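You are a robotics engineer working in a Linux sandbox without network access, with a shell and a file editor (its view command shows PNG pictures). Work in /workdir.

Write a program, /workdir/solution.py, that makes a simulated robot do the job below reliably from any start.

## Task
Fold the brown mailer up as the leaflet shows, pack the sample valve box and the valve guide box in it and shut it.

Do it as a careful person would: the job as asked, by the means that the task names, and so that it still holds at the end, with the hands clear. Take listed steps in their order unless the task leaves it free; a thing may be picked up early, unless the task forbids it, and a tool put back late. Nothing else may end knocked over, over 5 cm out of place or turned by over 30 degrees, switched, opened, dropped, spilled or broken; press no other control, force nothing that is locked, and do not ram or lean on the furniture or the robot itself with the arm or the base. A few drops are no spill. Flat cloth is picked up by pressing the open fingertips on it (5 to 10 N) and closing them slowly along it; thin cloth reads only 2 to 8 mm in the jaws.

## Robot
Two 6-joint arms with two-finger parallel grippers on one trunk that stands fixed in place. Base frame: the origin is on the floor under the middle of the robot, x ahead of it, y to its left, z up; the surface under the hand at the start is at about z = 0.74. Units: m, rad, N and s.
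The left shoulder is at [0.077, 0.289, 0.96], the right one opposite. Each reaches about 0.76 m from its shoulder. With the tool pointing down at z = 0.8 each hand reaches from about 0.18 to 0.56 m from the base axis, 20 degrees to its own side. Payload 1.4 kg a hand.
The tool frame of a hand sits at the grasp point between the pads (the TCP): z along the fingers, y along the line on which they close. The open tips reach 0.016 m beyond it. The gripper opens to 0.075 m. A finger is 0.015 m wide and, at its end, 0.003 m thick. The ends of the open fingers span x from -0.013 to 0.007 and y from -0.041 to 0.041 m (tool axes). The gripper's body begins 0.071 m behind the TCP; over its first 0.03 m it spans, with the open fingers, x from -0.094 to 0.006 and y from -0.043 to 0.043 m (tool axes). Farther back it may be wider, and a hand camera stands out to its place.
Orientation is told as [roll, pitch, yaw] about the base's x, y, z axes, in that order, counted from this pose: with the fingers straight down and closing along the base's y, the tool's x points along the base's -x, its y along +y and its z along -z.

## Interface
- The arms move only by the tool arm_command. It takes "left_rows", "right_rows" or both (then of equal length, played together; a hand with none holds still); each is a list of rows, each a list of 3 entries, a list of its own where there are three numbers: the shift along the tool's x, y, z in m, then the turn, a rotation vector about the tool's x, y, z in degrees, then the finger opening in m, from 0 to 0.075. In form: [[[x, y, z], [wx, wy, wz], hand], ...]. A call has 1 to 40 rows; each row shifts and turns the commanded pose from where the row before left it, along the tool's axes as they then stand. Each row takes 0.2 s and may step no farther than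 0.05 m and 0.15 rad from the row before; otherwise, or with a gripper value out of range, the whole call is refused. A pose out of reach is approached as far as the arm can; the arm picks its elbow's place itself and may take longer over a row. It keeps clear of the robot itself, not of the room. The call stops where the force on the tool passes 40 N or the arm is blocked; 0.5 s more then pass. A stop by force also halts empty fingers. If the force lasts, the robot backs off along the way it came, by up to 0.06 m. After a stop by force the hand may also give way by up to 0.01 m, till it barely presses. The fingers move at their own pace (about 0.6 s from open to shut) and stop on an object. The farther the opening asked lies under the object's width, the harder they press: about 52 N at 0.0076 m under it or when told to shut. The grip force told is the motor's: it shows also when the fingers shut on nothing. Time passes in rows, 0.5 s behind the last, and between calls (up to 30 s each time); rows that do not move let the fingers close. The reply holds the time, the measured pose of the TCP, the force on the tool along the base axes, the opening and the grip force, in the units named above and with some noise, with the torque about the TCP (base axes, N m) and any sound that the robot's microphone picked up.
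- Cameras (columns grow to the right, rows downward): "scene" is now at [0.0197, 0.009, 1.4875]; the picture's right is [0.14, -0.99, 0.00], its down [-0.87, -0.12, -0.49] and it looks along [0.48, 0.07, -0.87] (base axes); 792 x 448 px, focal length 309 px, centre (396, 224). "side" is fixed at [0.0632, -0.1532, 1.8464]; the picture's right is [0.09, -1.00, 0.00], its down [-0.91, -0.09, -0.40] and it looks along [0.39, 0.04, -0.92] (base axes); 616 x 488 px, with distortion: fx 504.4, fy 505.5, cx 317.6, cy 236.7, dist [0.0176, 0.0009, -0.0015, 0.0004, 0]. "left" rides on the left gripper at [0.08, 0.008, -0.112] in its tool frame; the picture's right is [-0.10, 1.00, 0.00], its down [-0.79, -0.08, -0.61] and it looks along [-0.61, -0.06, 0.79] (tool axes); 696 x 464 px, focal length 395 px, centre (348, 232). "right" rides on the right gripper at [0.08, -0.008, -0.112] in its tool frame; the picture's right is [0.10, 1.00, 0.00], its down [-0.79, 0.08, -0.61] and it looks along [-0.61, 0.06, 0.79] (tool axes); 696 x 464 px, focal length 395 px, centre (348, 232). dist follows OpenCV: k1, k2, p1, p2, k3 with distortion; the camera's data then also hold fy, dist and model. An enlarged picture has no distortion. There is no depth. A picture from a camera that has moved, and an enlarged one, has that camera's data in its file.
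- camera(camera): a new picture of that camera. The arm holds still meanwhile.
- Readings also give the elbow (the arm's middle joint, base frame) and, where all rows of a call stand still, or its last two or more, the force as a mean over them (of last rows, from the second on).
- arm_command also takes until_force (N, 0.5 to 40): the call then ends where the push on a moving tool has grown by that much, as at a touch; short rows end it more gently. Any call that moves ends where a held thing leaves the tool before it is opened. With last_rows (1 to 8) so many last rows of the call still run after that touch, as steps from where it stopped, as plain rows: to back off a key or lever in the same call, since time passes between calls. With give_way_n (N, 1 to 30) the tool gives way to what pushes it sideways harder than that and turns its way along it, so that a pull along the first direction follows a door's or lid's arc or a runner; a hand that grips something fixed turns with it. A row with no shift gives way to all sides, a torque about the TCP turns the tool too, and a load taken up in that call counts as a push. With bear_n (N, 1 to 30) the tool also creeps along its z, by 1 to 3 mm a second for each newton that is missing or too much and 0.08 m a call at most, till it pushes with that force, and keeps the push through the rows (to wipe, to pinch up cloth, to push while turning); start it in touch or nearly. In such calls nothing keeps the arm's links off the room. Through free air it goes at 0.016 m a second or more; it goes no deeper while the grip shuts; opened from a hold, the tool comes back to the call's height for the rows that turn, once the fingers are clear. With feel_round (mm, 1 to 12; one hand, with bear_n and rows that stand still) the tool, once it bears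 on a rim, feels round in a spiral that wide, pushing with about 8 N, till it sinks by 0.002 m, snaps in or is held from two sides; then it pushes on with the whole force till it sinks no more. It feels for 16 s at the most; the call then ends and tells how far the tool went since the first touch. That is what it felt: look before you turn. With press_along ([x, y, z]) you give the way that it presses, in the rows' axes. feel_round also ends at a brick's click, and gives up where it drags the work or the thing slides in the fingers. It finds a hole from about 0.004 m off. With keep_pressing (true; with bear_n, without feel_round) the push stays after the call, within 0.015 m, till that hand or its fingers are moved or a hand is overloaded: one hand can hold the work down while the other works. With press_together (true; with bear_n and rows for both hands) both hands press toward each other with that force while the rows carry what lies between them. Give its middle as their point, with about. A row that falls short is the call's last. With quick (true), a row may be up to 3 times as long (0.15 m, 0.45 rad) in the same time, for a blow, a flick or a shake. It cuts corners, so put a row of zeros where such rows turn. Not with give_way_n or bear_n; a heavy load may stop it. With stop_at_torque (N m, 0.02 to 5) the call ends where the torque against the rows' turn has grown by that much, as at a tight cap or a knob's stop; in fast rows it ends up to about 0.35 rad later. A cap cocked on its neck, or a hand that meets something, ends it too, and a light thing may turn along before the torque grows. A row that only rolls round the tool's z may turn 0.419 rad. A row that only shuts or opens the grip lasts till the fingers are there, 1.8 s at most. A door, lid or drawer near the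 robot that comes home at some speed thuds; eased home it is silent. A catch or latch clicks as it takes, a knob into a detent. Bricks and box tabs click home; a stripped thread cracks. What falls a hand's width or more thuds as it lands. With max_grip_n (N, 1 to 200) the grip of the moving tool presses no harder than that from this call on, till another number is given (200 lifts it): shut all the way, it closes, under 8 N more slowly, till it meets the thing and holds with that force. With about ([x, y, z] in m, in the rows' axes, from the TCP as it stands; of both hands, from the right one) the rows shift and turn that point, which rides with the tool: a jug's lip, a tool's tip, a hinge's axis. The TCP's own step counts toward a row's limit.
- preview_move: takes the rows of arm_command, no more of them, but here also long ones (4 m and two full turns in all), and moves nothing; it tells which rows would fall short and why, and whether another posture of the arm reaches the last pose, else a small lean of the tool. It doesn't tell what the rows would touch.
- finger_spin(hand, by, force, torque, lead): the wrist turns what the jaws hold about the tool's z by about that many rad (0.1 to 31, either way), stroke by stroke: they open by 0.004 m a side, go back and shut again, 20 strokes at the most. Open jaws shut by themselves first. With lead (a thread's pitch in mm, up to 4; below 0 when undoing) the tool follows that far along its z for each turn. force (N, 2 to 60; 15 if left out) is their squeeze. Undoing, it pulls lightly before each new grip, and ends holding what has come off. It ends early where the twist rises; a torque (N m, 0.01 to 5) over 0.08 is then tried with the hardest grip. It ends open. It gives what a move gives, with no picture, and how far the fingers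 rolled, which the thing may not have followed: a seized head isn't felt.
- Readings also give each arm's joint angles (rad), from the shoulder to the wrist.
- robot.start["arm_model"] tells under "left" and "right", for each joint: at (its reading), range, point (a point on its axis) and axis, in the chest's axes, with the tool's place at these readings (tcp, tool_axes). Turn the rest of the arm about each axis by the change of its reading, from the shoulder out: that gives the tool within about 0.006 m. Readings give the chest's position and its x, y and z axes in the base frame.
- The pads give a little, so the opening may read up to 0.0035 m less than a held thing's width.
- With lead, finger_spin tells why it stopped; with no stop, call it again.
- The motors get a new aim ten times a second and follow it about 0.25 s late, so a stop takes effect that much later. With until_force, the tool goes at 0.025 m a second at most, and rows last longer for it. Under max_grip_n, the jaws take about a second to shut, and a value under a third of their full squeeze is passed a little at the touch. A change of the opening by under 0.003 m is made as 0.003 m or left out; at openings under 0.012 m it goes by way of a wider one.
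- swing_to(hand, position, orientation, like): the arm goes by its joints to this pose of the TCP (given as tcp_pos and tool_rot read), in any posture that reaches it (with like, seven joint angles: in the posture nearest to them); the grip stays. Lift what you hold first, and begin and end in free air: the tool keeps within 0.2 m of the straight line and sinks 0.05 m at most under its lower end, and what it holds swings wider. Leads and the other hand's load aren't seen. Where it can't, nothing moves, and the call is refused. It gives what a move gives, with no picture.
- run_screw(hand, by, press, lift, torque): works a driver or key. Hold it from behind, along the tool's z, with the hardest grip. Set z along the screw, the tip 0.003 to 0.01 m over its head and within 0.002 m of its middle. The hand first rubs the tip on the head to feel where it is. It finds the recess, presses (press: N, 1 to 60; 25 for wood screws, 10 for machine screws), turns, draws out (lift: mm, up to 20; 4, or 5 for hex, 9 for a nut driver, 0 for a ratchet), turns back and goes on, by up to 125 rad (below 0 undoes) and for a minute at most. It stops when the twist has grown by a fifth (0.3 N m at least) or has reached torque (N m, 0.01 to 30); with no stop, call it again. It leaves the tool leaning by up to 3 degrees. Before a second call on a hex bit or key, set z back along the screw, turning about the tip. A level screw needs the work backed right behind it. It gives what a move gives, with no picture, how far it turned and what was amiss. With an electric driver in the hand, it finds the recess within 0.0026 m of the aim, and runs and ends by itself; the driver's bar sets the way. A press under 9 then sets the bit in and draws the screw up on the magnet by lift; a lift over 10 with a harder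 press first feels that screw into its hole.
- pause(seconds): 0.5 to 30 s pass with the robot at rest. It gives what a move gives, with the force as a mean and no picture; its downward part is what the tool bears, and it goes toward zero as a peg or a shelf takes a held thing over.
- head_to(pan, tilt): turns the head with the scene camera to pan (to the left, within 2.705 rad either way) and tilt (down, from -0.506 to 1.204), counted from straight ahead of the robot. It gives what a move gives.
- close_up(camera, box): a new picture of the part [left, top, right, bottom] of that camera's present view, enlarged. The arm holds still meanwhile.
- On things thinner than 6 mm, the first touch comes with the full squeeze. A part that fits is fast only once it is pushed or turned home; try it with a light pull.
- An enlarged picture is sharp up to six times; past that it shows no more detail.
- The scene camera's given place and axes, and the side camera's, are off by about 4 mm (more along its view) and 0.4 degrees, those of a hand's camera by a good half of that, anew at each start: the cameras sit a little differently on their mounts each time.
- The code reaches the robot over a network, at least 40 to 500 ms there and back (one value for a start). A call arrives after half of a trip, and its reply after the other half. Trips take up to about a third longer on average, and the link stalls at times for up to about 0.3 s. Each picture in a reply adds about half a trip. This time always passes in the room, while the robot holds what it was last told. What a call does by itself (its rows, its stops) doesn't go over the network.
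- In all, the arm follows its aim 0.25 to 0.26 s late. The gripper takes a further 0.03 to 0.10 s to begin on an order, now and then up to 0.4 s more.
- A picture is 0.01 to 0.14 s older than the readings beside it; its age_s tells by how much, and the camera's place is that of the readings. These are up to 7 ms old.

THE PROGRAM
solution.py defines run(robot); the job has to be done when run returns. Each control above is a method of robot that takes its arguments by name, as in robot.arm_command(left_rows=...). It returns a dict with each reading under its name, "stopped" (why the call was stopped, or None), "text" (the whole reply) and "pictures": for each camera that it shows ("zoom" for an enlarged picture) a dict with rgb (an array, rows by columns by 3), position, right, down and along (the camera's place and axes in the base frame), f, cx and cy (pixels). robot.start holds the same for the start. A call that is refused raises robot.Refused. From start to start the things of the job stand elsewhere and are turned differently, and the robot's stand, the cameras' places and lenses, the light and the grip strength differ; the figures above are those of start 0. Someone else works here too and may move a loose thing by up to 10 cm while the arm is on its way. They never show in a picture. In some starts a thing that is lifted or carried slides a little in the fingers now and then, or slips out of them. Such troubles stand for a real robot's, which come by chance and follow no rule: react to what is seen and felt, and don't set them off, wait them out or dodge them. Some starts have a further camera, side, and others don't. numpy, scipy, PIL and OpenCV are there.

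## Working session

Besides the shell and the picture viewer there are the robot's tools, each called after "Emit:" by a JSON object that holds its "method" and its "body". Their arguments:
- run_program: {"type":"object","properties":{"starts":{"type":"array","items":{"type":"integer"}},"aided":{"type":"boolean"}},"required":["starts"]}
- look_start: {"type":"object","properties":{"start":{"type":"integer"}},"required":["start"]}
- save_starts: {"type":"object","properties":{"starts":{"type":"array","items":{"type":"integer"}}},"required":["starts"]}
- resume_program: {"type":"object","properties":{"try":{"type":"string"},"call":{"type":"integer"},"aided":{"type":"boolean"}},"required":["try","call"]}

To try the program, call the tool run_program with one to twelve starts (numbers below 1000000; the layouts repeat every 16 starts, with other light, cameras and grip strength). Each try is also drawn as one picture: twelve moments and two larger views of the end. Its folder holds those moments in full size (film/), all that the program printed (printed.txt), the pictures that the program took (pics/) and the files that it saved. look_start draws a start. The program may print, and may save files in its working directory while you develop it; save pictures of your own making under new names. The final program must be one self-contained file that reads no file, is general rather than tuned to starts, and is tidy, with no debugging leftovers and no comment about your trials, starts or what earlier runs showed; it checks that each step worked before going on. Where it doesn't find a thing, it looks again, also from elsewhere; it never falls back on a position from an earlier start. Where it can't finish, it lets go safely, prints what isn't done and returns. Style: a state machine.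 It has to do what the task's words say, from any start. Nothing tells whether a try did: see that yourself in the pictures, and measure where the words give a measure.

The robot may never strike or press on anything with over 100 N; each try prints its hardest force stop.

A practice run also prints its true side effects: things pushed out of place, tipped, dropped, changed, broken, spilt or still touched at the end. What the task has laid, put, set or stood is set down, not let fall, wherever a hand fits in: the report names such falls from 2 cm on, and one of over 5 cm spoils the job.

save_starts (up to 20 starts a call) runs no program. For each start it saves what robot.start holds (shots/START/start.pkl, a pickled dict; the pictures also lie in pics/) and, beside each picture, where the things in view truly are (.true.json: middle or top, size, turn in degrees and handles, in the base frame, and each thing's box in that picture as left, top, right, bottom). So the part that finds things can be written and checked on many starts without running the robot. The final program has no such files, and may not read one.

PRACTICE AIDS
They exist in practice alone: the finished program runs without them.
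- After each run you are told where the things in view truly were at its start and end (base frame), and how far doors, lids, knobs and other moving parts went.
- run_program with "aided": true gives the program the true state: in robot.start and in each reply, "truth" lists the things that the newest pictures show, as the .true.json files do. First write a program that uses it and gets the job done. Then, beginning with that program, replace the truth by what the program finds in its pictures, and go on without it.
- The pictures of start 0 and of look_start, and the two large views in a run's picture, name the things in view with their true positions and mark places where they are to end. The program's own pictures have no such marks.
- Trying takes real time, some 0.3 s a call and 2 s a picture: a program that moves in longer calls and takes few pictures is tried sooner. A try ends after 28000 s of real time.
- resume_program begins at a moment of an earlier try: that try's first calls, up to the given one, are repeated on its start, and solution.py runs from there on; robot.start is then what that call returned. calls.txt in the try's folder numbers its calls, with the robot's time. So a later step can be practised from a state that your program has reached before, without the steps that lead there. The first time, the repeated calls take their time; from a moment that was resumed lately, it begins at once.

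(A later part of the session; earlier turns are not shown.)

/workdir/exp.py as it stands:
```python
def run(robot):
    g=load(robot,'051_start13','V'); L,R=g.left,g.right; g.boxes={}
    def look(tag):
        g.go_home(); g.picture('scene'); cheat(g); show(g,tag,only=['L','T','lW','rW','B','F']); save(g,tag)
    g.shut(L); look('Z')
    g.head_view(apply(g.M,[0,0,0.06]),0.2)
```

View /tmp/a.png

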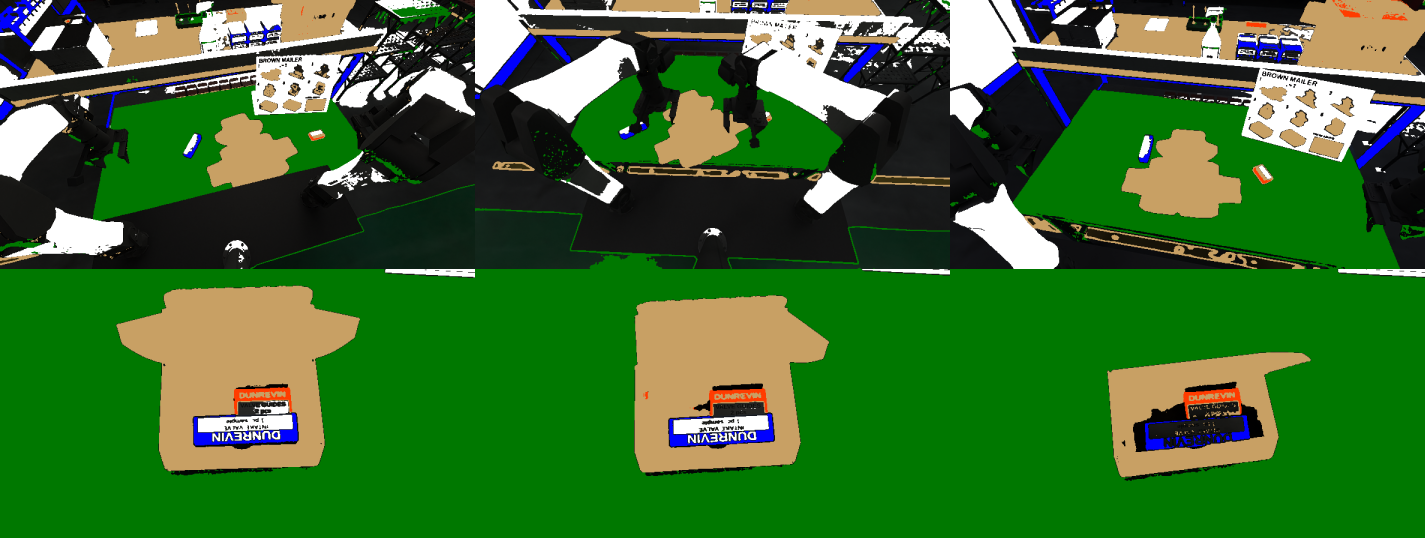

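```bash
cd /workdir; ls; wc -l core.py vis.py job.py dev.py exp.py exp1.py tail.py; cat mk.sh; cat core.py
```

```text
L.py
cal_all.pkl
core.py
dev.py
errors.pkl
exp.py
exp1.py
fake.py
geo.py
job.py
job_old.py
kin.py
last.sh
lib0.py
lv.py
mk.sh
mont.py
pics
reach.py
rect.py
runs
shots
solution.py
start0
t1.py
t10.py
t2.py
t3.py
t4.py
t5.py
t6.py
t7.py
t8.py
t9.py
tail.py
v.sh
vis.py
vis_old.py
  462 core.py
  305 vis.py
  473 job.py
   63 dev.py
    6 exp.py
   23 exp1.py
    5 tail.py
 1337 total
cd /workdir; cat core.py vis.py job.py dev.py ${1:-exp.py} tail.py > solution.py; python3 -c "import ast;ast.parse(open('solution.py').read())"
import itertools
import re
from collections import namedtuple

import cv2
import numpy as np
from scipy.optimize import least_squares
from scipy.spatial.transform import Rotation

inv = np.linalg.inv
norm = np.linalg.norm
rad = np.radians

# ---------------------------------------------------------------- geometry


def unit(v):
    v = np.array(v, float)
    return v / norm(v)


def pose(p, R=np.eye(3)):
    T = np.eye(4)
    T[:3, :3], T[:3, 3] = R, p
    return T


def turn(v):
    """Rotation matrix of a rotation vector."""
    return cv2.Rodrigues(np.array(v, float))[0]


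def turn_of(R):
    return Rotation.from_matrix(R).as_rotvec()


def Rx(a):
    c, s = np.cos(a), np.sin(a)
    return np.array([[1, 0, 0], [0, c, -s], [0, s, c]])


def Ry(a):
    c, s = np.cos(a), np.sin(a)
    return np.array([[c, 0, s], [0, 1, 0], [-s, 0, c]])


def Rz(a):
    c, s = np.cos(a), np.sin(a)
    return np.array([[c, -s, 0], [s, c, 0], [0, 0, 1]])


def twist(x):
    return pose(x[:3], turn(x[3:]))


def twist_of(T):
    return np.r_[T[:3, 3], turn_of(T[:3, :3])]


def apply(T, X):
    return np.asarray(X) @ T[:3, :3].T + T[:3, 3]


def between(A, B, u):
    return pose(A[:3, 3] + (B[:3, 3] - A[:3, 3]) * u, A[:3, :3] @ turn(turn_of(A[:3, :3].T @ B[:3, :3]) * u))


def stride(A, B, length, angle):
    """How many steps of this length or angle lie between two poses."""
    step = twist_of(inv(A) @ B)
    return max(norm(step[:3]) / length, norm(step[3:]) / angle)


def on_table(x):
    return pose([x[0], x[1], TABLE], Rz(x[2]))


def flat_of(M):
    return np.array([M[0, 3], M[1, 3], np.arctan2(M[1, 0], M[0, 0])])


# ---------------------------------------------------------------- the arms

TABLE = 0.74
SIDE = {'left': 1.0, 'right': -1.0}
DOWN = np.diag([-1.0, 1.0, -1.0])
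LIMITS = np.array([[-2.583, -1.536, 0.035, -1.536, 0.035, -2.059], [3.019, 2.059, 3.054, 1.536, 3.107, 2.059]])
UPPER, FORE, FORE_BEND, WRIST = 0.264, np.hypot(0.245, 0.06), np.arctan2(0.06, 0.245), 0.074
HAND = np.array([0.044, 0.0, 0.1663])
TIP = 0.015
FLEX = np.array([0, 0.7, 1.8, 6.2, 4.7, 0]) / 1000      # rad for each N m of weight
PLAY = np.array([2.7, 0.8, 0.3, 0.6, 1.2, 0.7]) / 1000  # backlash, rad
LAG = np.array([4.3, 13.3, 9.0, 10.5, 9.5, 8.0]) / 1000  # how far friction holds a joint behind its aim
STIFF = np.array([75, 75, 75, 10, 10, 10])              # N m for each rad between a joint and its aim


def links(s, q):
    """Joint places, the two axes across the wrist, and the tool pose of the arm on side s."""
    R = Rz(-s * q[0])
    p0 = np.array([0.06, 0.3 * s, 0.96])
    p1 = p0 + R @ [0.02, 0, 0]
    R = R @ Ry(q[1])
    p2 = p1 + R @ [0, 0, UPPER]
    R = R @ Ry(q[2] - np.pi / 2)
    p3 = p2 + R @ [0.245, 0, 0.06]
    R = R @ Ry(q[3] - np.pi / 2)
    p4 = p3 - R[:, 2] * WRIST
    tool = R @ Rx(s * (q[4] - np.pi / 2)) @ Rz(s * q[5]) @ DOWN
    return [p0, p1, p2, p3, p4], R, pose(p4 + tool @ HAND, tool)


def forward(s, q):
    return links(s, q)[2]


def inverse(s, T):
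    """Joint angles for a tool pose; None where it is too far."""
    W = T[:3, 3] - T[:3, :3] @ HAND - [0.06, 0.3 * s, 0.96]
    heading = np.arctan2(W[1], W[0])
    R = Rz(-heading) @ T[:3, :3] @ DOWN
    a, b, c = np.arctan2(R[0, 2], R[2, 2]), -np.arcsin(np.clip(R[1, 2], -1, 1)), np.arctan2(R[1, 0], R[1, 1])
    r, z = np.hypot(W[0], W[1]) - 0.02 + WRIST * np.sin(a), W[2] + WRIST * np.cos(a)
    cos = (r * r + z * z - UPPER ** 2 - FORE ** 2) / (2 * UPPER * FORE)
    if abs(cos) > 1:
        return None
    bend = np.arccos(cos)
    q2 = np.arctan2(r, z) - np.arctan2(FORE * np.sin(bend), UPPER + FORE * cos)
    q3 = bend + FORE_BEND
    return np.array([-s * heading, q2, q3, (a - q2 - q3) % (2 * np.pi) - np.pi, np.pi / 2 + s * b, s * c])


def slack(q):
    return -1.0 if q is None else min((q - LIMITS[0]).min(), (LIMITS[1] - q).min())


def sag(s, q):
    """How far the arm's weight bends each joint beyond its motor."""
    p, R, T = links(s, q)
    centres = np.array([(p[1] + p[2]) / 2, (p[2] + p[3]) / 2, (p[3] + p[4]) / 2, p[4] + T[:3, 2] * 0.02,
                        p[4] + T[:3, :3] @ [0.005, 0, 0.075]])
    weights = np.array([1.3, 1.0, 0.45, 0.4, 0.7]) * 9.81
    torque = np.zeros(6)
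    for j, axis in zip(range(1, 5), (R[:, 1], R[:, 1], R[:, 1], s * R[:, 0])):
        lever = weights[j - 1:] @ (centres[j - 1:] - p[j])
        torque[j] = lever[0] * axis[1] - lever[1] * axis[0]
    return FLEX * torque


def yielding(s, q, wrench):
    """How far beyond q the motors must aim for the tool to push with this force and torque."""
    p, R, T = links(s, q)
    axes = np.array([[0, 0, -s], R[:, 1], R[:, 1], R[:, 1], s * R[:, 0], -s * T[:3, 2]])
    return np.sum(axes * (np.cross(T[:3, 3] - np.array(p + p[-1:]), wrench[:3]) + wrench[3:]), axis=1) / STIFF


def told_pose(reply, name):
    return pose(reply[name + '_tcp_pos'], Rotation.from_euler('xyz', reply[name + '_tool_rot']).as_matrix() @ DOWN)


class Stuck(Exception):
    """A step cannot be done."""


# A place on a hand's way: tool pose, opening, the force it exerts, the spot (x, y) of the fingertip that does, and a further torque.
Go = namedtuple('Go', 'pose grip force spot torque', defaults=(None, (0, 0, 0), (0, 0), (0, 0, 0)))


class Arm:
    """One arm: its errors (joint offsets, stand, camera mount), what it was told and where it is."""
    SPREAD = np.array([0.035] * 6 + [0.01, 0.006, 0.005, 0.008, 0.012, 0.001] + [0.002] * 3 + [0.004] * 3)

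    def __init__(self, name, reply):
        self.name, self.s = name, SIDE[name]
        self.errors = np.zeros(18)
        self.way = np.zeros(6)
        self.cargo = np.zeros((0, 5))
        self.read(reply)
        self.lose(reply)
        self.grip = min(0.075, self.width)
        right, down, along = [-0.0974 * self.s, 0.9952, 0], [-0.7871, -0.077 * self.s, -0.612], [-0.6091, -0.0597 * self.s, 0.7908]
        self.mount = pose([0.0795, 0.0077 * self.s, -0.1129], Rotation.from_matrix(np.column_stack([right, down, along])).as_matrix())

    def read(self, reply):
        self.q = inverse(self.s, told_pose(reply, self.name))
        self.force = np.array(reply[self.name + '_wrist_force'])
        self.width = reply[self.name + '_grip_width']

    def lose(self, reply):
        """The commanded pose is no longer known: take the measured one for it."""
        self.told, self.aim, self.lost = told_pose(reply, self.name), self.q.copy(), True
        self.lead, self.wrench = np.zeros(6), np.zeros(6)

    def home(self):
        """A pose beside the work, out of the head camera's view of it."""
        return pose([0.27, 0.50 * self.s, 0.98], Rz(0.7 * self.s) @ DOWN)

    def stand(self, e):
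        foot = np.array([0.06, 0.3 * self.s, 0.96])
        R = turn(e[9:12])
        return pose(foot + e[6:9] - R @ foot, R)

    def tool_at(self, q, way, e=None):
        e = self.errors if e is None else e
        return self.stand(e) @ forward(self.s, q + e[:6] + sag(self.s, q) - PLAY * way)

    def camera_at(self, q, way, e=None):
        e = self.errors if e is None else e
        return self.tool_at(q, way, e) @ self.mount @ twist(e[12:])

    def tool(self):
        """Where the tool truly is."""
        return self.tool_at(self.q, self.way)

    def goal(self):
        """Where the tool was last sent."""
        return self.tool_at(self.aim, np.zeros(6))

    def joints_for(self, T):
        q = inverse(self.s, inv(self.stand(self.errors)) @ T)
        if q is None:
            return None
        q = q - self.errors[:6]
        return q - sag(self.s, q)

    def order(self, q, grip, wrench):
        """The pose to command for joint angles q, aimed ahead by what friction and the push take."""
        step = q - self.aim
        self.way = np.clip(self.way + step / 0.004, -1, 1)
        self.lead = np.clip(self.lead + 3 * step, -LAG, LAG) if abs(step).max() > 1e-6 else self.lead
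        self.aim, self.wrench = q, wrench
        q = q + self.lead + PLAY * self.way + yielding(self.s, q, wrench)
        return forward(self.s, np.clip(q, LIMITS[0] + 0.012, LIMITS[1] - 0.012)), grip

    def rows(self, T, grip, parts):
        """Rows that lead the commanded pose to T."""
        rows = []
        for left in range(parts, 0, -1):
            U = between(self.told, T, 1 / left)
            step = twist_of(inv(self.told) @ U)
            self.told, self.grip = U, self.grip + (grip - self.grip) / left
            rows.append([step[:3].tolist(), np.degrees(step[3:]).tolist(), float(np.clip(self.grip, 0, 0.075))])
        return rows


# Balls round the hand, in tool axes: centre, radius, and which finger carries it.
BALLS = np.array([[0, 0, 6, 11, 1], [0, 0, 6, 11, -1], [-12, 3, -17, 22, 1], [-12, -3, -17, 22, -1],
                  [-28, 8, -45, 36, 1], [-28, -8, -45, 36, -1], [-18, 22, -77, 34, 0], [-18, -22, -77, 34, 0],
                  [-70, 22, -75, 36, 0], [-70, -22, -75, 36, 0], [-44, 0, -120, 34, 0], [-44, 0, -166, 44, 0],
                  [40, 0, -125, 16, 0], [90, 0, -120, 28, 0]]) / [1000, 1000, 1000, 1000, 1]
STAND = [(pose([0, 0, 0.885]), [0.17, 0.44, 0.03]), (pose([-0.05, 0, 1.2]), [0.1, 0.08, 0.45])]
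LEAFLET = (pose([0.68, -0.48, 0.9], Rz(-0.22)), [0.15, 0.36, 0.25])
BENCH = (pose([0.6, 0, TABLE - 0.1]), [0.6, 1.0, 0.1])


def balls(arm, q, grip):
    """Centres and radii of balls that cover the hand, what it carries, and the forearm."""
    p, R, T = links(arm.s, q + arm.errors[:6])
    parts = np.vstack([BALLS, arm.cargo])
    hand = apply(T, parts[:, :3] + np.outer(parts[:, 4], [0, grip / 2, 0]))
    motor = [p[4] + R[:, 0] * 0.066, (p[3] + p[4]) / 2 + R[:, 0] * 0.055]
    fore = [p[3] + (p[2] - p[3]) * u for u in (0, 0.25, 0.5, 0.75, 1)]
    return apply(arm.stand(arm.errors), np.vstack([hand, motor, fore])), np.r_[parts[:, 3], 0.042, 0.038, [0.05] * 5]


def gap(centres, radii, blocks):
    """The least distance between balls and blocks (pose, half size)."""
    return min((norm(np.maximum(abs((centres - T[:3, 3]) @ T[:3, :3]) - half, 0), axis=1) - radii).min() for T, half in blocks)


def aimed(point, z, y, touch=(0, 0)):
    """The tool pose with fingers along z, closing along y, whose tip has its spot touch (x, y) at point."""
    z = unit(z)
    x = unit(np.cross(y, z))
    R = np.column_stack([x, np.cross(z, x), z])
    return pose(np.asarray(point) - R @ [touch[0], touch[1], TIP], R)


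def leaning(degrees, towards):
    """The direction that is turned from straight down by so much towards a level direction."""
    return np.r_[unit(towards[:2]) * np.sin(rad(degrees)), -np.cos(rad(degrees))]


def raised(T, by):
    return pose([0, 0, by]) @ T


def backed(T, by):
    return T @ pose([0, 0, -by])


class Rig:
    """Both arms, and ways through free air."""

    def __init__(self, robot):
        self.robot = robot
        self.arms = {name: Arm(name, robot.start) for name in SIDE}
        self.left, self.right = self.arms['left'], self.arms['right']
        self.reply = robot.start
        self.leaflet = LEAFLET
        self.clicks = 0

    def other(self, arm):
        return self.right if arm is self.left else self.left

    def obstacles(self):
        return []

    def take(self, reply):
        for arm in self.arms.values():
            arm.read(reply)
        self.reply = reply
        self.clicks += str(reply.get('heard', '')).count('click')
        return reply

    def follow(self, paths, rest=0, **options):
        """paths: for each arm equally many (joint angles, opening, wrench), one for each row."""
        marks = list(zip(*(p + p[-1:] * rest for p in paths.values())))
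        rows, origin = {a: [] for a in paths}, []
        for index, mark in enumerate(marks):
            orders = {a: a.order(*m) for a, m in zip(paths, mark)}
            parts = 1 + int(max(stride(a.told, T, 0.045, 0.14) for a, (T, _) in orders.items()))
            origin += [index] * parts
            for a, (T, grip) in orders.items():
                rows[a] += a.rows(T, grip, parts)
        for k in range(0, len(origin), 40):
            reply = self.take(self.robot.arm_command(**{a.name + '_rows': r[k:k + 40] for a, r in rows.items()}, **options))
            trouble = reply['stopped'] or next((v for k, v in reply.items() if 'out of reach' in k), None)
            if trouble:
                row = re.search(r'row (\d+)', trouble)
                row = min(k + int(row.group(1)), len(origin)) - 1 if row else k
                holds = {a: (a.aim, a.grip, a.wrench) for a in self.arms.values() if a not in rows and a.wrench.any()}
                for arm in self.arms.values() if reply['stopped'] else rows:
                    arm.lose(reply)
                for arm in rows:
                    arm.grip = rows[arm][row][2]
                if 'left the tool' not in trouble or any(len(a.cargo) for a in rows):
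                    raise Stuck('a move was cut short: %s' % trouble)
                ahead = marks[min(origin[row] + 1, len(marks) - 1):]
                paths = {a: list(path) for a, path in zip(paths, zip(*ahead))}
                return self.follow({**paths, **{a: [hold] * len(ahead) for a, hold in holds.items()}}, **options)

    def move(self, plans, speed=0.1, rest=0, **options):
        """plans: for each arm a list of poses or Go; the lists are played together, leg by leg, each at its speed."""
        at = {a: (a.goal(), a.grip, a.wrench) for a in plans}
        paths = {a: [] for a in plans}
        for k in range(max(len(p) for p in plans.values())):
            to = {}
            for a, p in plans.items():
                go = p[min(k, len(p) - 1)]
                go = go if isinstance(go, Go) else Go(go)
                torque = np.cross(go.pose[:3, :3] @ [*go.spot, TIP], go.force) + go.torque
                to[a] = (go.pose, at[a][1] if go.grip is None else go.grip, np.r_[go.force, torque])
            v = speed[min(k, len(speed) - 1)] if isinstance(speed, list) else speed
            count = 1 + int(max(max(stride(at[a][0], to[a][0], 0.2 * v, min(0.11, 1.2 * v)), norm(to[a][2] - at[a][2]) / 6) for a in plans))
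            for a in plans:
                for u in np.arange(1, count + 1) / count:
                    q = a.joints_for(between(at[a][0], to[a][0], u))
                    if slack(q) < 0.015:
                        raise Stuck('the %s arm does not reach' % a.name)
                    paths[a].append((q, *(was + (now - was) * u for was, now in zip(at[a][1:], to[a][1:]))))
            at = to
        self.follow(paths, rest, **options)

    def settle(self, arms, within=0.0012, tries=3):
        """Nudge free arms until they are where they were sent."""
        for _ in range(tries):
            astray = [a for a in arms if stride(a.tool(), a.goal(), within, 12 * within) > 1]
            if not astray:
                break
            for a in astray:
                miss = a.aim + PLAY * a.way - a.q
                big = abs(miss) > 0.0015
                same = np.sign(miss) == np.sign(a.lead)
                more = np.clip(a.lead + miss, -2.5 * LAG, 2.5 * LAG)
                a.lead = np.where(big, np.where(same, more, 0.9 * LAG * np.sign(miss)), a.lead)
                a.way = np.where(big, np.clip(a.way + miss / 0.004, -1, 1), a.way)
            self.follow({a: [(a.aim, a.grip, a.wrench)] for a in astray})

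    def room(self, arm, q, grip, blocks, others):
        """How much room the arm has at these joint angles."""
        centres, radii = balls(arm, q, grip)
        apart = (norm(centres[:, None] - others[0], axis=2) - radii[:, None] - others[1]).min()
        return min(gap(centres, radii, blocks), apart - 0.01, gap(centres[:-1], radii[:-1], STAND))

    def way_to(self, arm, T, grip):
        """Joint angles, row by row, on a clear way to T; None if there is none."""
        end = arm.joints_for(T)
        if slack(end) < 0.02:
            return None
        other = self.other(arm)
        others, blocks = balls(other, other.q, other.width), [BENCH, self.leaflet] + self.obstacles()
        wide = max(grip, arm.grip)
        needs = [min(0.02, self.room(arm, q, wide, blocks, others) - 0.002) for q in (arm.aim, end)]
        ends = arm.goal()[:3, 3], T[:3, 3]

        def leg(a, b):
            count = int(np.ceil(max(abs(b - a).max() / 0.1, 1)))
            while True:
                path = [a + (b - a) * u for u in np.linspace(0, 1, count + 1)]
                tools = [forward(arm.s, q) for q in path]
                steps = np.array([twist_of(inv(A) @ B) for A, B in zip(tools, tools[1:])])
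                if norm(steps[:, :3], axis=1).max() < 0.03 and norm(steps[:, 3:], axis=1).max() < 0.105:
                    break
                count += 1 + count // 4
            for q, tool in zip(path[1:], tools[1:]):
                need = min(n + 0.2 * max(0, norm(tool[:3, 3] - p) - 0.04) for n, p in zip(needs, ends))
                if self.room(arm, q, wide, blocks, others) < min(0.02, need):
                    return None
            return path[1:]

        def escapes(U):
            near = [raised(U, 0.07), backed(U, 0.08), raised(U, 0.15), raised(backed(U, 0.08), 0.08)]
            near += [pose(Rz(a) @ [0.06, 0, 0.04]) @ U for a in np.arange(4) * np.pi / 2]
            return [q for q in map(arm.joints_for, near) if slack(q) > 0.02]

        # Two trees of clear legs grow from the ends until one can be joined to the other.
        trees, chance = [[[arm.aim]], [[end]]], np.random.default_rng(0)
        tries = [escapes(arm.goal()), escapes(T)]
        direct = leg(arm.aim, end)
        for count in range(0 if direct else 600):
            k = count % 2
            if tries[k]:
                branch, q = trees[k][0], tries[k].pop(0)
            else:
                branch = trees[k][chance.integers(len(trees[k]))]
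                pull = arm.joints_for(arm.home()) - branch[-1]
                q = branch[-1] + pull * chance.uniform(0, 1) ** 3 + chance.normal(0, chance.uniform(0.04, 0.3), 6)
            twig = slack(q) > 0.02 and leg(branch[-1], q)
            if twig:
                trees[k].append(branch + twig)
                for facing in sorted(trees[1 - k], key=lambda b: norm(b[-1] - q))[:2]:
                    out, back = (trees[k][-1], facing) if k == 0 else (facing, trees[k][-1])
                    bridge = leg(out[-1], back[-1])
                    if bridge:
                        return out[1:] + bridge + back[-2::-1]
        return direct

    def travel(self, arm, T, grip=None):
        """Go to T through free air."""
        grip = arm.grip if grip is None else grip
        path = self.way_to(arm, T, grip)
        if path is None:
            raise Stuck('the %s arm finds no clear way' % arm.name)
        self.follow({arm: [(q, grip, np.zeros(6)) for q in path]})
        if arm.lost:
            self.retell(arm)

    def retell(self, arm):
        """Tell the robot the arm's pose afresh, so that rows count from a known place."""
        told = forward(arm.s, arm.aim)
        rot = Rotation.from_matrix(told[:3, :3] @ DOWN).as_euler('xyz')
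        self.take(self.robot.swing_to(hand=arm.name, position=told[:3, 3].tolist(), orientation=rot.tolist(),
                                      like=[*arm.aim[:2], 0.0, *arm.aim[2:]]))
        arm.told, arm.lead, arm.lost = told, np.zeros(6), False

    def go_home(self, *arms):
        for arm in arms or (self.left, self.right):
            if norm(twist_of(inv(arm.goal()) @ arm.home())) > 0.05:
                self.travel(arm, arm.home())

    def picture(self, name):
        return self.robot.camera(camera=name)['pictures'][name]
```

```bash
cd /workdir; cat vis.py
```

```text
# ---------------------------------------------------------------- the mailer and the two boxes

X, Y, UP = np.eye(3)
BLUE, ORANGE = 'sample valve box', 'valve guide box'
SIZES = {BLUE: np.array([0.125, 0.036, 0.034]), ORANGE: np.array([0.070, 0.042, 0.020])}
CARD = 0.003


def arc(x, y, r, start, end, count):
    return [(x + r * np.cos(a), y + r * np.sin(a)) for a in rad(np.linspace(start, end, count))]


def mirrored(points, sx, sy=1):
    return [(sx * x, sy * y) for x, y in points[::sx * sy]]


def symmetric(points):
    return points + mirrored(points, -1)


def mailer_panels():
    """For each panel: what it hangs on, a point of its hinge, the hinge's axis, and its outline on the flat blank in mm.

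    The origin is the middle of the base, x points to the right and y to the lid. F and B are the front and back wall,
    L the lid and T its tuck flap. On the left (l) and right (r): FE and BE the ears, O, T and I the outer wall, its top
    and the inner wall, W the lid's wing."""
    panels = {'base': (None, None, None, symmetric([(93.2, -56.5), (93.2, 56.5)])),
              'F': ('base', (0, -56.5), (-1, 0), symmetric(arc(0, -119.5, 11, 75, 0, 3) + [(90, -119.5), (90, -56.5)])),
              'B': ('base', (0, 56.5), (1, 0), symmetric([(90, 56.5), (90, 119.5)])),
              'L': ('B', (0, 119.5), (1, 0), symmetric([(82, 119.5), (82, 229.1)])),
              'T': ('L', (0, 229.1), (1, 0), symmetric([(77, 229.1)] + arc(54, 262, 23, 0, 90, 5)))}
    ear = [(90, 59.7), (138, 59.7), (141.5, 63.5), (141.5, 101), (117, 115.5), (90, 117.3)]
    for key, s in (('r', 1), ('l', -1)):
        for name, parent, outline in (
                ('FE', 'F', mirrored(ear, 1, -1)), ('BE', 'B', ear),
                ('O', 'base', [(93.2, -56.5), (98, -57.8), (156.4, -57.8), (156.4, 57.8), (98, 57.8), (93.2, 56.5)]),
                ('T', key + 'O', [(156.4, -54.3), (163.1, -54), (163.1, 54), (156.4, 54.3)]),
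                ('I', key + 'T', [(163.1, -54), (223.4, -50.7), (223.4, 50.7), (163.1, 54)]),
                ('W', 'L', [(82, 121.5), (91, 122.5), (101, 127), (112, 135.5), (124, 149.5), (135.5, 168), (135.5, 203), (82, 222)])):
            panels[key + name] = (parent, (s * outline[0][0], 0), (0, -s), mirrored(outline, s))
    return panels


PANELS = mailer_panels()
OUTLINES = {name: np.array([[x, y, 1.5] for x, y in panel[3]]) / 1000 for name, panel in PANELS.items()}
SLOTS = [[(x + a, y + b) for a, b in ((-2.3, -11.7), (-2.3, 11.7), (2.3, 11.7), (2.3, -11.7))] for x in (86.5, -86.5) for y in (29.5, -29.5)]


def frames(angles):
    """The pose of each panel in the mailer's axes, with the hinges at these angles in degrees."""
    places = {'base': np.eye(4)}
    for name, (parent, point, axis, _) in list(PANELS.items())[1:]:
        R, p = turn(np.r_[axis, 0] * rad(angles.get(name, 0))), np.r_[point, 1.5] / 1000
        places[name] = places[parent] @ pose(p - R @ p, R)
    return places


def flat_mask(cell):
    """The flat blank, drawn in cells of so many mm."""
    mask = np.zeros((int(640 / cell),) * 2, np.uint8)
    for panel in PANELS.values():
        cv2.fillPoly(mask, [np.round((np.array(panel[3]) + 320) / cell * 16 - 8).astype(np.int32)], 1, shift=4)
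    return mask


def flat_edges():
    """Points along the flat blank's cut edges, and their outward normals."""
    mask, found = flat_mask(0.5), []
    for outline in [panel[3] for panel in PANELS.values()] + SLOTS:
        for a, b in zip(np.array(outline), np.roll(outline, -1, 0)):
            length, along = norm(b - a), unit(b - a)
            count, normal = max(1, int((length - 3) / 4)) * (length >= 4), np.array([along[1], -along[0]])
            for k in range(count):
                p = a + along * (1.5 + (k + 0.5) / count * (length - 3))
                column, row = ((p + 3.5 * normal + 320) / 0.5).astype(int)
                at_tab = abs(p[0]) > 223 and 16 < abs(p[1]) < 43
                if (outline in SLOTS or not mask[row, column]) and not at_tab:
                    found.append([*p / 1000, CARD, *normal, 0])
    return np.hsplit(np.array(found), 2)


EDGES, EDGE_NORMALS = flat_edges()

# ---------------------------------------------------------------- seeing


class View:
    """A picture, its camera, and what each pixel shows."""

    def __init__(self, picture, mounting=np.eye(4)):
        axes = Rotation.from_matrix(np.column_stack([picture[k] for k in ('right', 'down', 'along')])).as_matrix()
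        self.place = pose(picture['position'], axes) @ mounting
        self.f, self.centre = picture['f'], np.array([picture['cx'], picture['cy']]) - 0.5
        self.red, g, b = cv2.split(cv2.GaussianBlur(picture['rgb'].astype(np.float32), (0, 0), 0.8) + 2)
        self.shape, self.light = g.shape, np.log(self.red + g)
        # Hues count from the bench's green, which takes out the camera's colour cast.
        u, v = np.log(self.red / g), np.log(b / g)
        green = (u < -0.2) & (u > -0.6) & (v < 0) & (v > -0.4) & (g > 40)
        u, v = (u - np.median(u[green]), v - np.median(v[green])) if green.sum() > 500 else (u + 0.37, v + 0.19)
        lit = g > 16
        self.bench = lit & (u < 0.24) & (u > -0.25) & (abs(v) < 0.17)
        self.card = lit & (u > 0.33) & (u < 0.85) & (v < 0.02) & (v > -0.6)
        self.blue = lit & (u < 0.25) & (v > 0.42)
        self.orange = lit & (u > 0.74) & (v < -0.2)
        self.white = (abs(u - 0.37) < 0.15) & (v > 0.04) & (v < 0.35) & (g > 1.1 * np.median(g[self.bench] if self.bench.any() else g))

    def project(self, points):
        """Pixels of points in the camera's axes."""
        return self.centre + self.f * points[..., :2] / np.maximum(points[..., 2:], 1e-3)

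    def pixels(self, points):
        return self.project(apply(inv(self.place), points))

    def point(self, pixel, height):
        """What a pixel shows at some height over the bench."""
        ray = self.place[:3, :3] @ [*(pixel - self.centre) / self.f, 1]
        return self.place[:3, 3] + ray * (TABLE + height - self.place[2, 3]) / ray[2]

    def plan(self, image, height):
        """An image laid out on the cells of the bench's plan."""
        return sample(image, self.pixels(PLAN + UP * height))


CELL = 0.005
PLAN = np.stack(np.broadcast_arrays(*np.meshgrid(np.arange(0, 1, CELL), np.arange(-0.8, 0.8, CELL)), TABLE), -1)


def sample(image, pixels):
    return cv2.remap(image.astype(np.float32), pixels.astype(np.float32), None, cv2.INTER_LINEAR)


def fill(image, corners, value):
    cv2.fillPoly(image, [np.round(np.clip(corners, -2000, 3000) * 16).astype(np.int32)], value, shift=4)


def match(evidence, shape, rim, step):
    """Where on the plan a shape with so many cells of free rim fits best, turned by steps of degrees, and how well (up to 1)."""
    template = 2.0 * shape - cv2.dilate(shape, np.ones((2 * rim + 1,) * 2))
    size, options = len(shape), []
    padded = np.pad(evidence.astype(np.float32), (size // 2, size // 2 - 1))
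    for degrees in range(0, 360, step):
        turned = cv2.warpAffine(template.astype(np.float32), cv2.getRotationMatrix2D((size / 2 - 0.5,) * 2, -degrees, 1), (size, size))
        _, score, _, (column, row) = cv2.minMaxLoc(cv2.matchTemplate(padded, turned, cv2.TM_CCORR))
        options.append((score / abs(template).sum(), *PLAN[row, column, :2] - CELL / 2, rad(degrees)))
    score, *place = max(options)
    return on_table(place), score


def descend(cost, x, steps, rounds=5):
    """Lower a cost by trying each number a step up and down, with ever smaller steps."""
    x, least = np.array(x, float), cost(x)
    for scale in 0.5 ** np.arange(rounds):
        for _ in range(8):
            before = least
            for step in np.diag(steps) * scale:
                for sign in (1, -1):
                    while (tried := cost(x + sign * step)) < least:
                        x, least = x + sign * step, tried
            if least == before:
                break
    return x, least


def find_blank(view):
    return match(view.plan(1.0 * view.card - view.bench, CARD), flat_mask(1000 * CELL), 4, 3)


def fit_blank(view, T, spread, spans):
    """Fit the flat blank's edges, from its pose T in the camera's axes, searching so many pixels in each round.

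    Gives the pose, the weight that the picture lends it, and the number of edge points that agree."""
    first, prior = T, np.diag(np.repeat(spread, 3) ** -2.0)
    for span in spans:
        points = apply(T, EDGES)
        pixels = view.project(points)
        along = view.project(apply(T, EDGES + np.cross(UP, EDGE_NORMALS) / 1000)) - pixels
        across = along[:, ::-1] * [1, -1] / (norm(along, axis=1)[:, None] + 1e-9)
        across *= np.sign(np.sum(across * (view.project(apply(T, EDGES + EDGE_NORMALS / 1000)) - pixels), 1))[:, None]
        offsets, out = np.arange(-span, span + 1.0), across[:, None]
        line = pixels[:, None] + offsets[:, None] * out
        inner, outer = sample(view.red, line - out), sample(view.red, line + out)
        shade = (3 + view.f * 0.0035 / np.maximum(points[:, 2], 0.04))[:, None, None]
        border = (sample(view.card, line - 3 * out) > 0.6) & (np.maximum(*(sample(view.bench, line + d * out) for d in (3, shade))) > 0.5)
        drop = inner - outer
        score = drop * border / (inner + 20) * (1 - 0.4 * (offsets / span) ** 2)
        rows, best = np.arange(len(score)), np.clip(score.argmax(1), 1, 2 * span - 1)
        a, b, c = (drop[rows, best + k] for k in (-1, 0, 1))
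        seen = pixels + across * (offsets[best] + np.clip(0.5 * (a - c) / np.minimum(a - 2 * b + c, -1e-6), -1, 1))[:, None]
        good = (score[rows, best] > 0.08) & (points[:, 2] > 0.04)
        if good.sum() < 12:
            return first, np.zeros((6, 6)), 0
        points, across, seen = points[good], across[good], seen[good]
        for k in range(4):
            miss, *nudged = (np.sum((view.project(points + d) - seen) * across, 1) for d in np.vstack([0 * X, np.eye(3) * 1e-5]))
            slope = (np.transpose(nudged) - miss[:, None]) / 1e-5
            J, scale = np.hstack([slope, np.cross(points, slope)]), max(0.6, span / (3 + 2 * k))
            trust = (1 + (miss / scale) ** 2) ** -(1 + k // 2) / (3 * scale) ** 2
            weight = J.T @ (J * trust[:, None])
            step = twist(-np.linalg.solve(weight + prior, J.T @ (trust * miss) + prior @ twist_of(T @ inv(first))))
            T, points = step @ T, apply(step, points)
    return T, weight, int((abs(miss) < 1.5).sum())


def calibrate(arm, sights, M):
    """Fit an arm's errors to its camera's sights of the blank at M, each (joints, their way, the blank's pose, its weight)."""
    noise = np.diag(np.repeat([0.0005, 0.002], 3) ** 2)
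    roots = [np.linalg.cholesky(inv(inv(sight[3] + np.eye(6)) + noise)).T for sight in sights]

    def misfit(errors):
        misses = [root @ twist_of(inv(arm.camera_at(q, way, errors)) @ M @ inv(T)) for (q, way, T, _), root in zip(sights, roots)]
        return np.concatenate(misses + [errors / arm.SPREAD])
    fit = least_squares(misfit, arm.errors, x_scale=0.01, loss='soft_l1', f_scale=2.5)
    arm.errors = fit.x
    return fit.cost


def paint(view, M, angles):
    """An image that numbers the panels of the mailer as the camera sees them."""
    image, places, slabs = np.zeros(view.shape, np.uint8), frames(angles), []
    for number, name in enumerate(PANELS, 1):
        if name.endswith('E') and angles.get(name[0] + 'O', 0) > 70:
            continue
        T = inv(view.place) @ M @ places[name]
        middle = apply(T, OUTLINES[name])
        nearer = T[:3, 2] * CARD / 2 * -np.sign(T[:3, 2] @ middle[0])
        slabs.append((norm(middle.mean(0)) + (name == 'base'), number, view.project(middle + nearer), view.project(middle - nearer)))
    for _, number, near, far in sorted(slabs, key=lambda slab: -slab[0]):
        fill(image, cv2.convexHull(np.vstack([near, far]).astype(np.float32))[:, 0], len(PANELS) + 1)
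        fill(image, near, number)
    return image


def fit_mailer(view, M, angles, choices):
    """Fit the mailer's place and some angles to a picture: its outline, and an even shade on each panel.

    choices lists groups of rival angles. Gives the place, the angles, and the share of the outline's area that disagrees."""
    telling = np.flatnonzero((view.card | view.bench) & (cv2.dilate(view.card.astype(np.uint8), np.ones((61, 61))) > 0))
    card, light = view.card.ravel()[telling], view.light.ravel()[telling]
    light = (light - np.median(light[card]))[card] if card.any() else light[card]
    bench = cv2.bitwise_not(view.bench.astype(np.uint8) * 255)

    def cost(place, angles):
        image = paint(view, on_table(place), angles)
        numbers = image.ravel()[telling[card]]
        counts, sums = np.bincount(numbers), np.bincount(numbers, light)
        astray = np.count_nonzero(image > bench) + counts[0]
        return astray - 2 * np.sum(sums ** 2 / (counts + 30)), astray

    place, angles = flat_of(M), dict(angles)
    names = sorted({name for group in choices for rival in group for name in rival})
    for steps in ([0.016, 0.016, 0.12], [0.003, 0.003, 0.02]):
        place = descend(lambda x: cost(x, angles)[0], place, steps, 3)[0]
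        for group in choices:
            angles = min([angles] + [{**angles, **rival} for rival in group], key=lambda a: cost(place, a)[0])
    x = descend(lambda x: cost(x[:3], {**angles, **dict(zip(names, x[3:]))})[0], [*place, *(angles.get(name, 0) for name in names)],
                [0.0016, 0.0016, 0.012] + [4] * len(names), 3)[0]
    angles.update(zip(names, x[3:]))
    return on_table(x[:3]), angles, cost(x[:3], angles)[1] / max(1, card.sum())


def box_evidence(view, name):
    return 1.0 * (view.blue if name == BLUE else view.orange) + view.white - view.bench - (view.card & ~view.orange)


def find_box(view, name):
    """Where on the bench a box is likeliest to lie, and how sure that is."""
    size, shape = SIZES[name], np.zeros((36, 36), np.uint8)
    fill(shape, 17.5 + np.array(symmetric([(1, -1), (1, 1)])) * size[:2] / CELL / 2, 1)
    colour = cv2.dilate(view.plan(view.blue if name == BLUE else view.orange, size[2] / 2), np.ones((13, 13)))
    T, score = match(view.plan(box_evidence(view, name), size[2] / 2) * (colour > 0.5), shape, 4, 10)
    return raised(T, size[2] / 2), score


def fit_box(view, name, B):
    """Fit a box's outline to a picture, from its pose B. Gives the pose and the share of the outline that the box fills."""
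    corners, evidence = np.array(list(itertools.product((-0.5, 0.5), repeat=3))) * SIZES[name], box_evidence(view, name)

    def outline(x):
        image = np.zeros(view.shape, np.uint8)
        fill(image, cv2.convexHull(view.pixels(apply(raised(on_table(x), B[2, 3] - TABLE), corners)).astype(np.float32))[:, 0], 1)
        return evidence[image > 0]
    x = descend(lambda x: -outline(x).sum(), flat_of(B), [0.008, 0.008, 0.16], 6)[0]
    return raised(on_table(x), B[2, 3] - TABLE), outline(x).sum() / max(1, len(outline(x)))


def find_leaflet(view):
    """A block round the leaflet, behind the line where its white board stands on the bench."""
    white = cv2.morphologyEx((view.plan(view.white, 0) > 0.5).astype(np.uint8), cv2.MORPH_OPEN, np.ones((2, 2)))
    bench = view.plan(view.bench, 0) > 0.5
    foot = PLAN[:, 5:][(white[:, 5:] > 0) & (white[:, 4:-1] == 0) & bench[:, 2:-3] & bench[:, :-5]]
    foot, best = foot[foot[:, 0] > 0.35], foot[:0]
    for a, b in np.random.default_rng(0).choice(foot, (400, 2)) if len(foot) else ():
        if norm(b - a) > 0.05:
            on_line = foot[abs(np.cross(foot - a, unit(b - a))[:, 2]) < 0.006]
            best = max(best, on_line, key=len)
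    if len(best) < 25:
        return None
    middle = best.mean(0)
    along = np.linalg.svd(best - middle)[2][0]
    back = np.cross(along, UP) * np.sign(along[1])
    low, high = np.percentile((best - middle) @ along, (1, 99))
    R = np.column_stack([back, np.cross(UP, back), UP])
    return pose(middle + along * (low + high) / 2 + 0.1 * back + 0.135 * UP, R), [0.1, max(0.21, high - low) / 2 + 0.03, 0.135]
```

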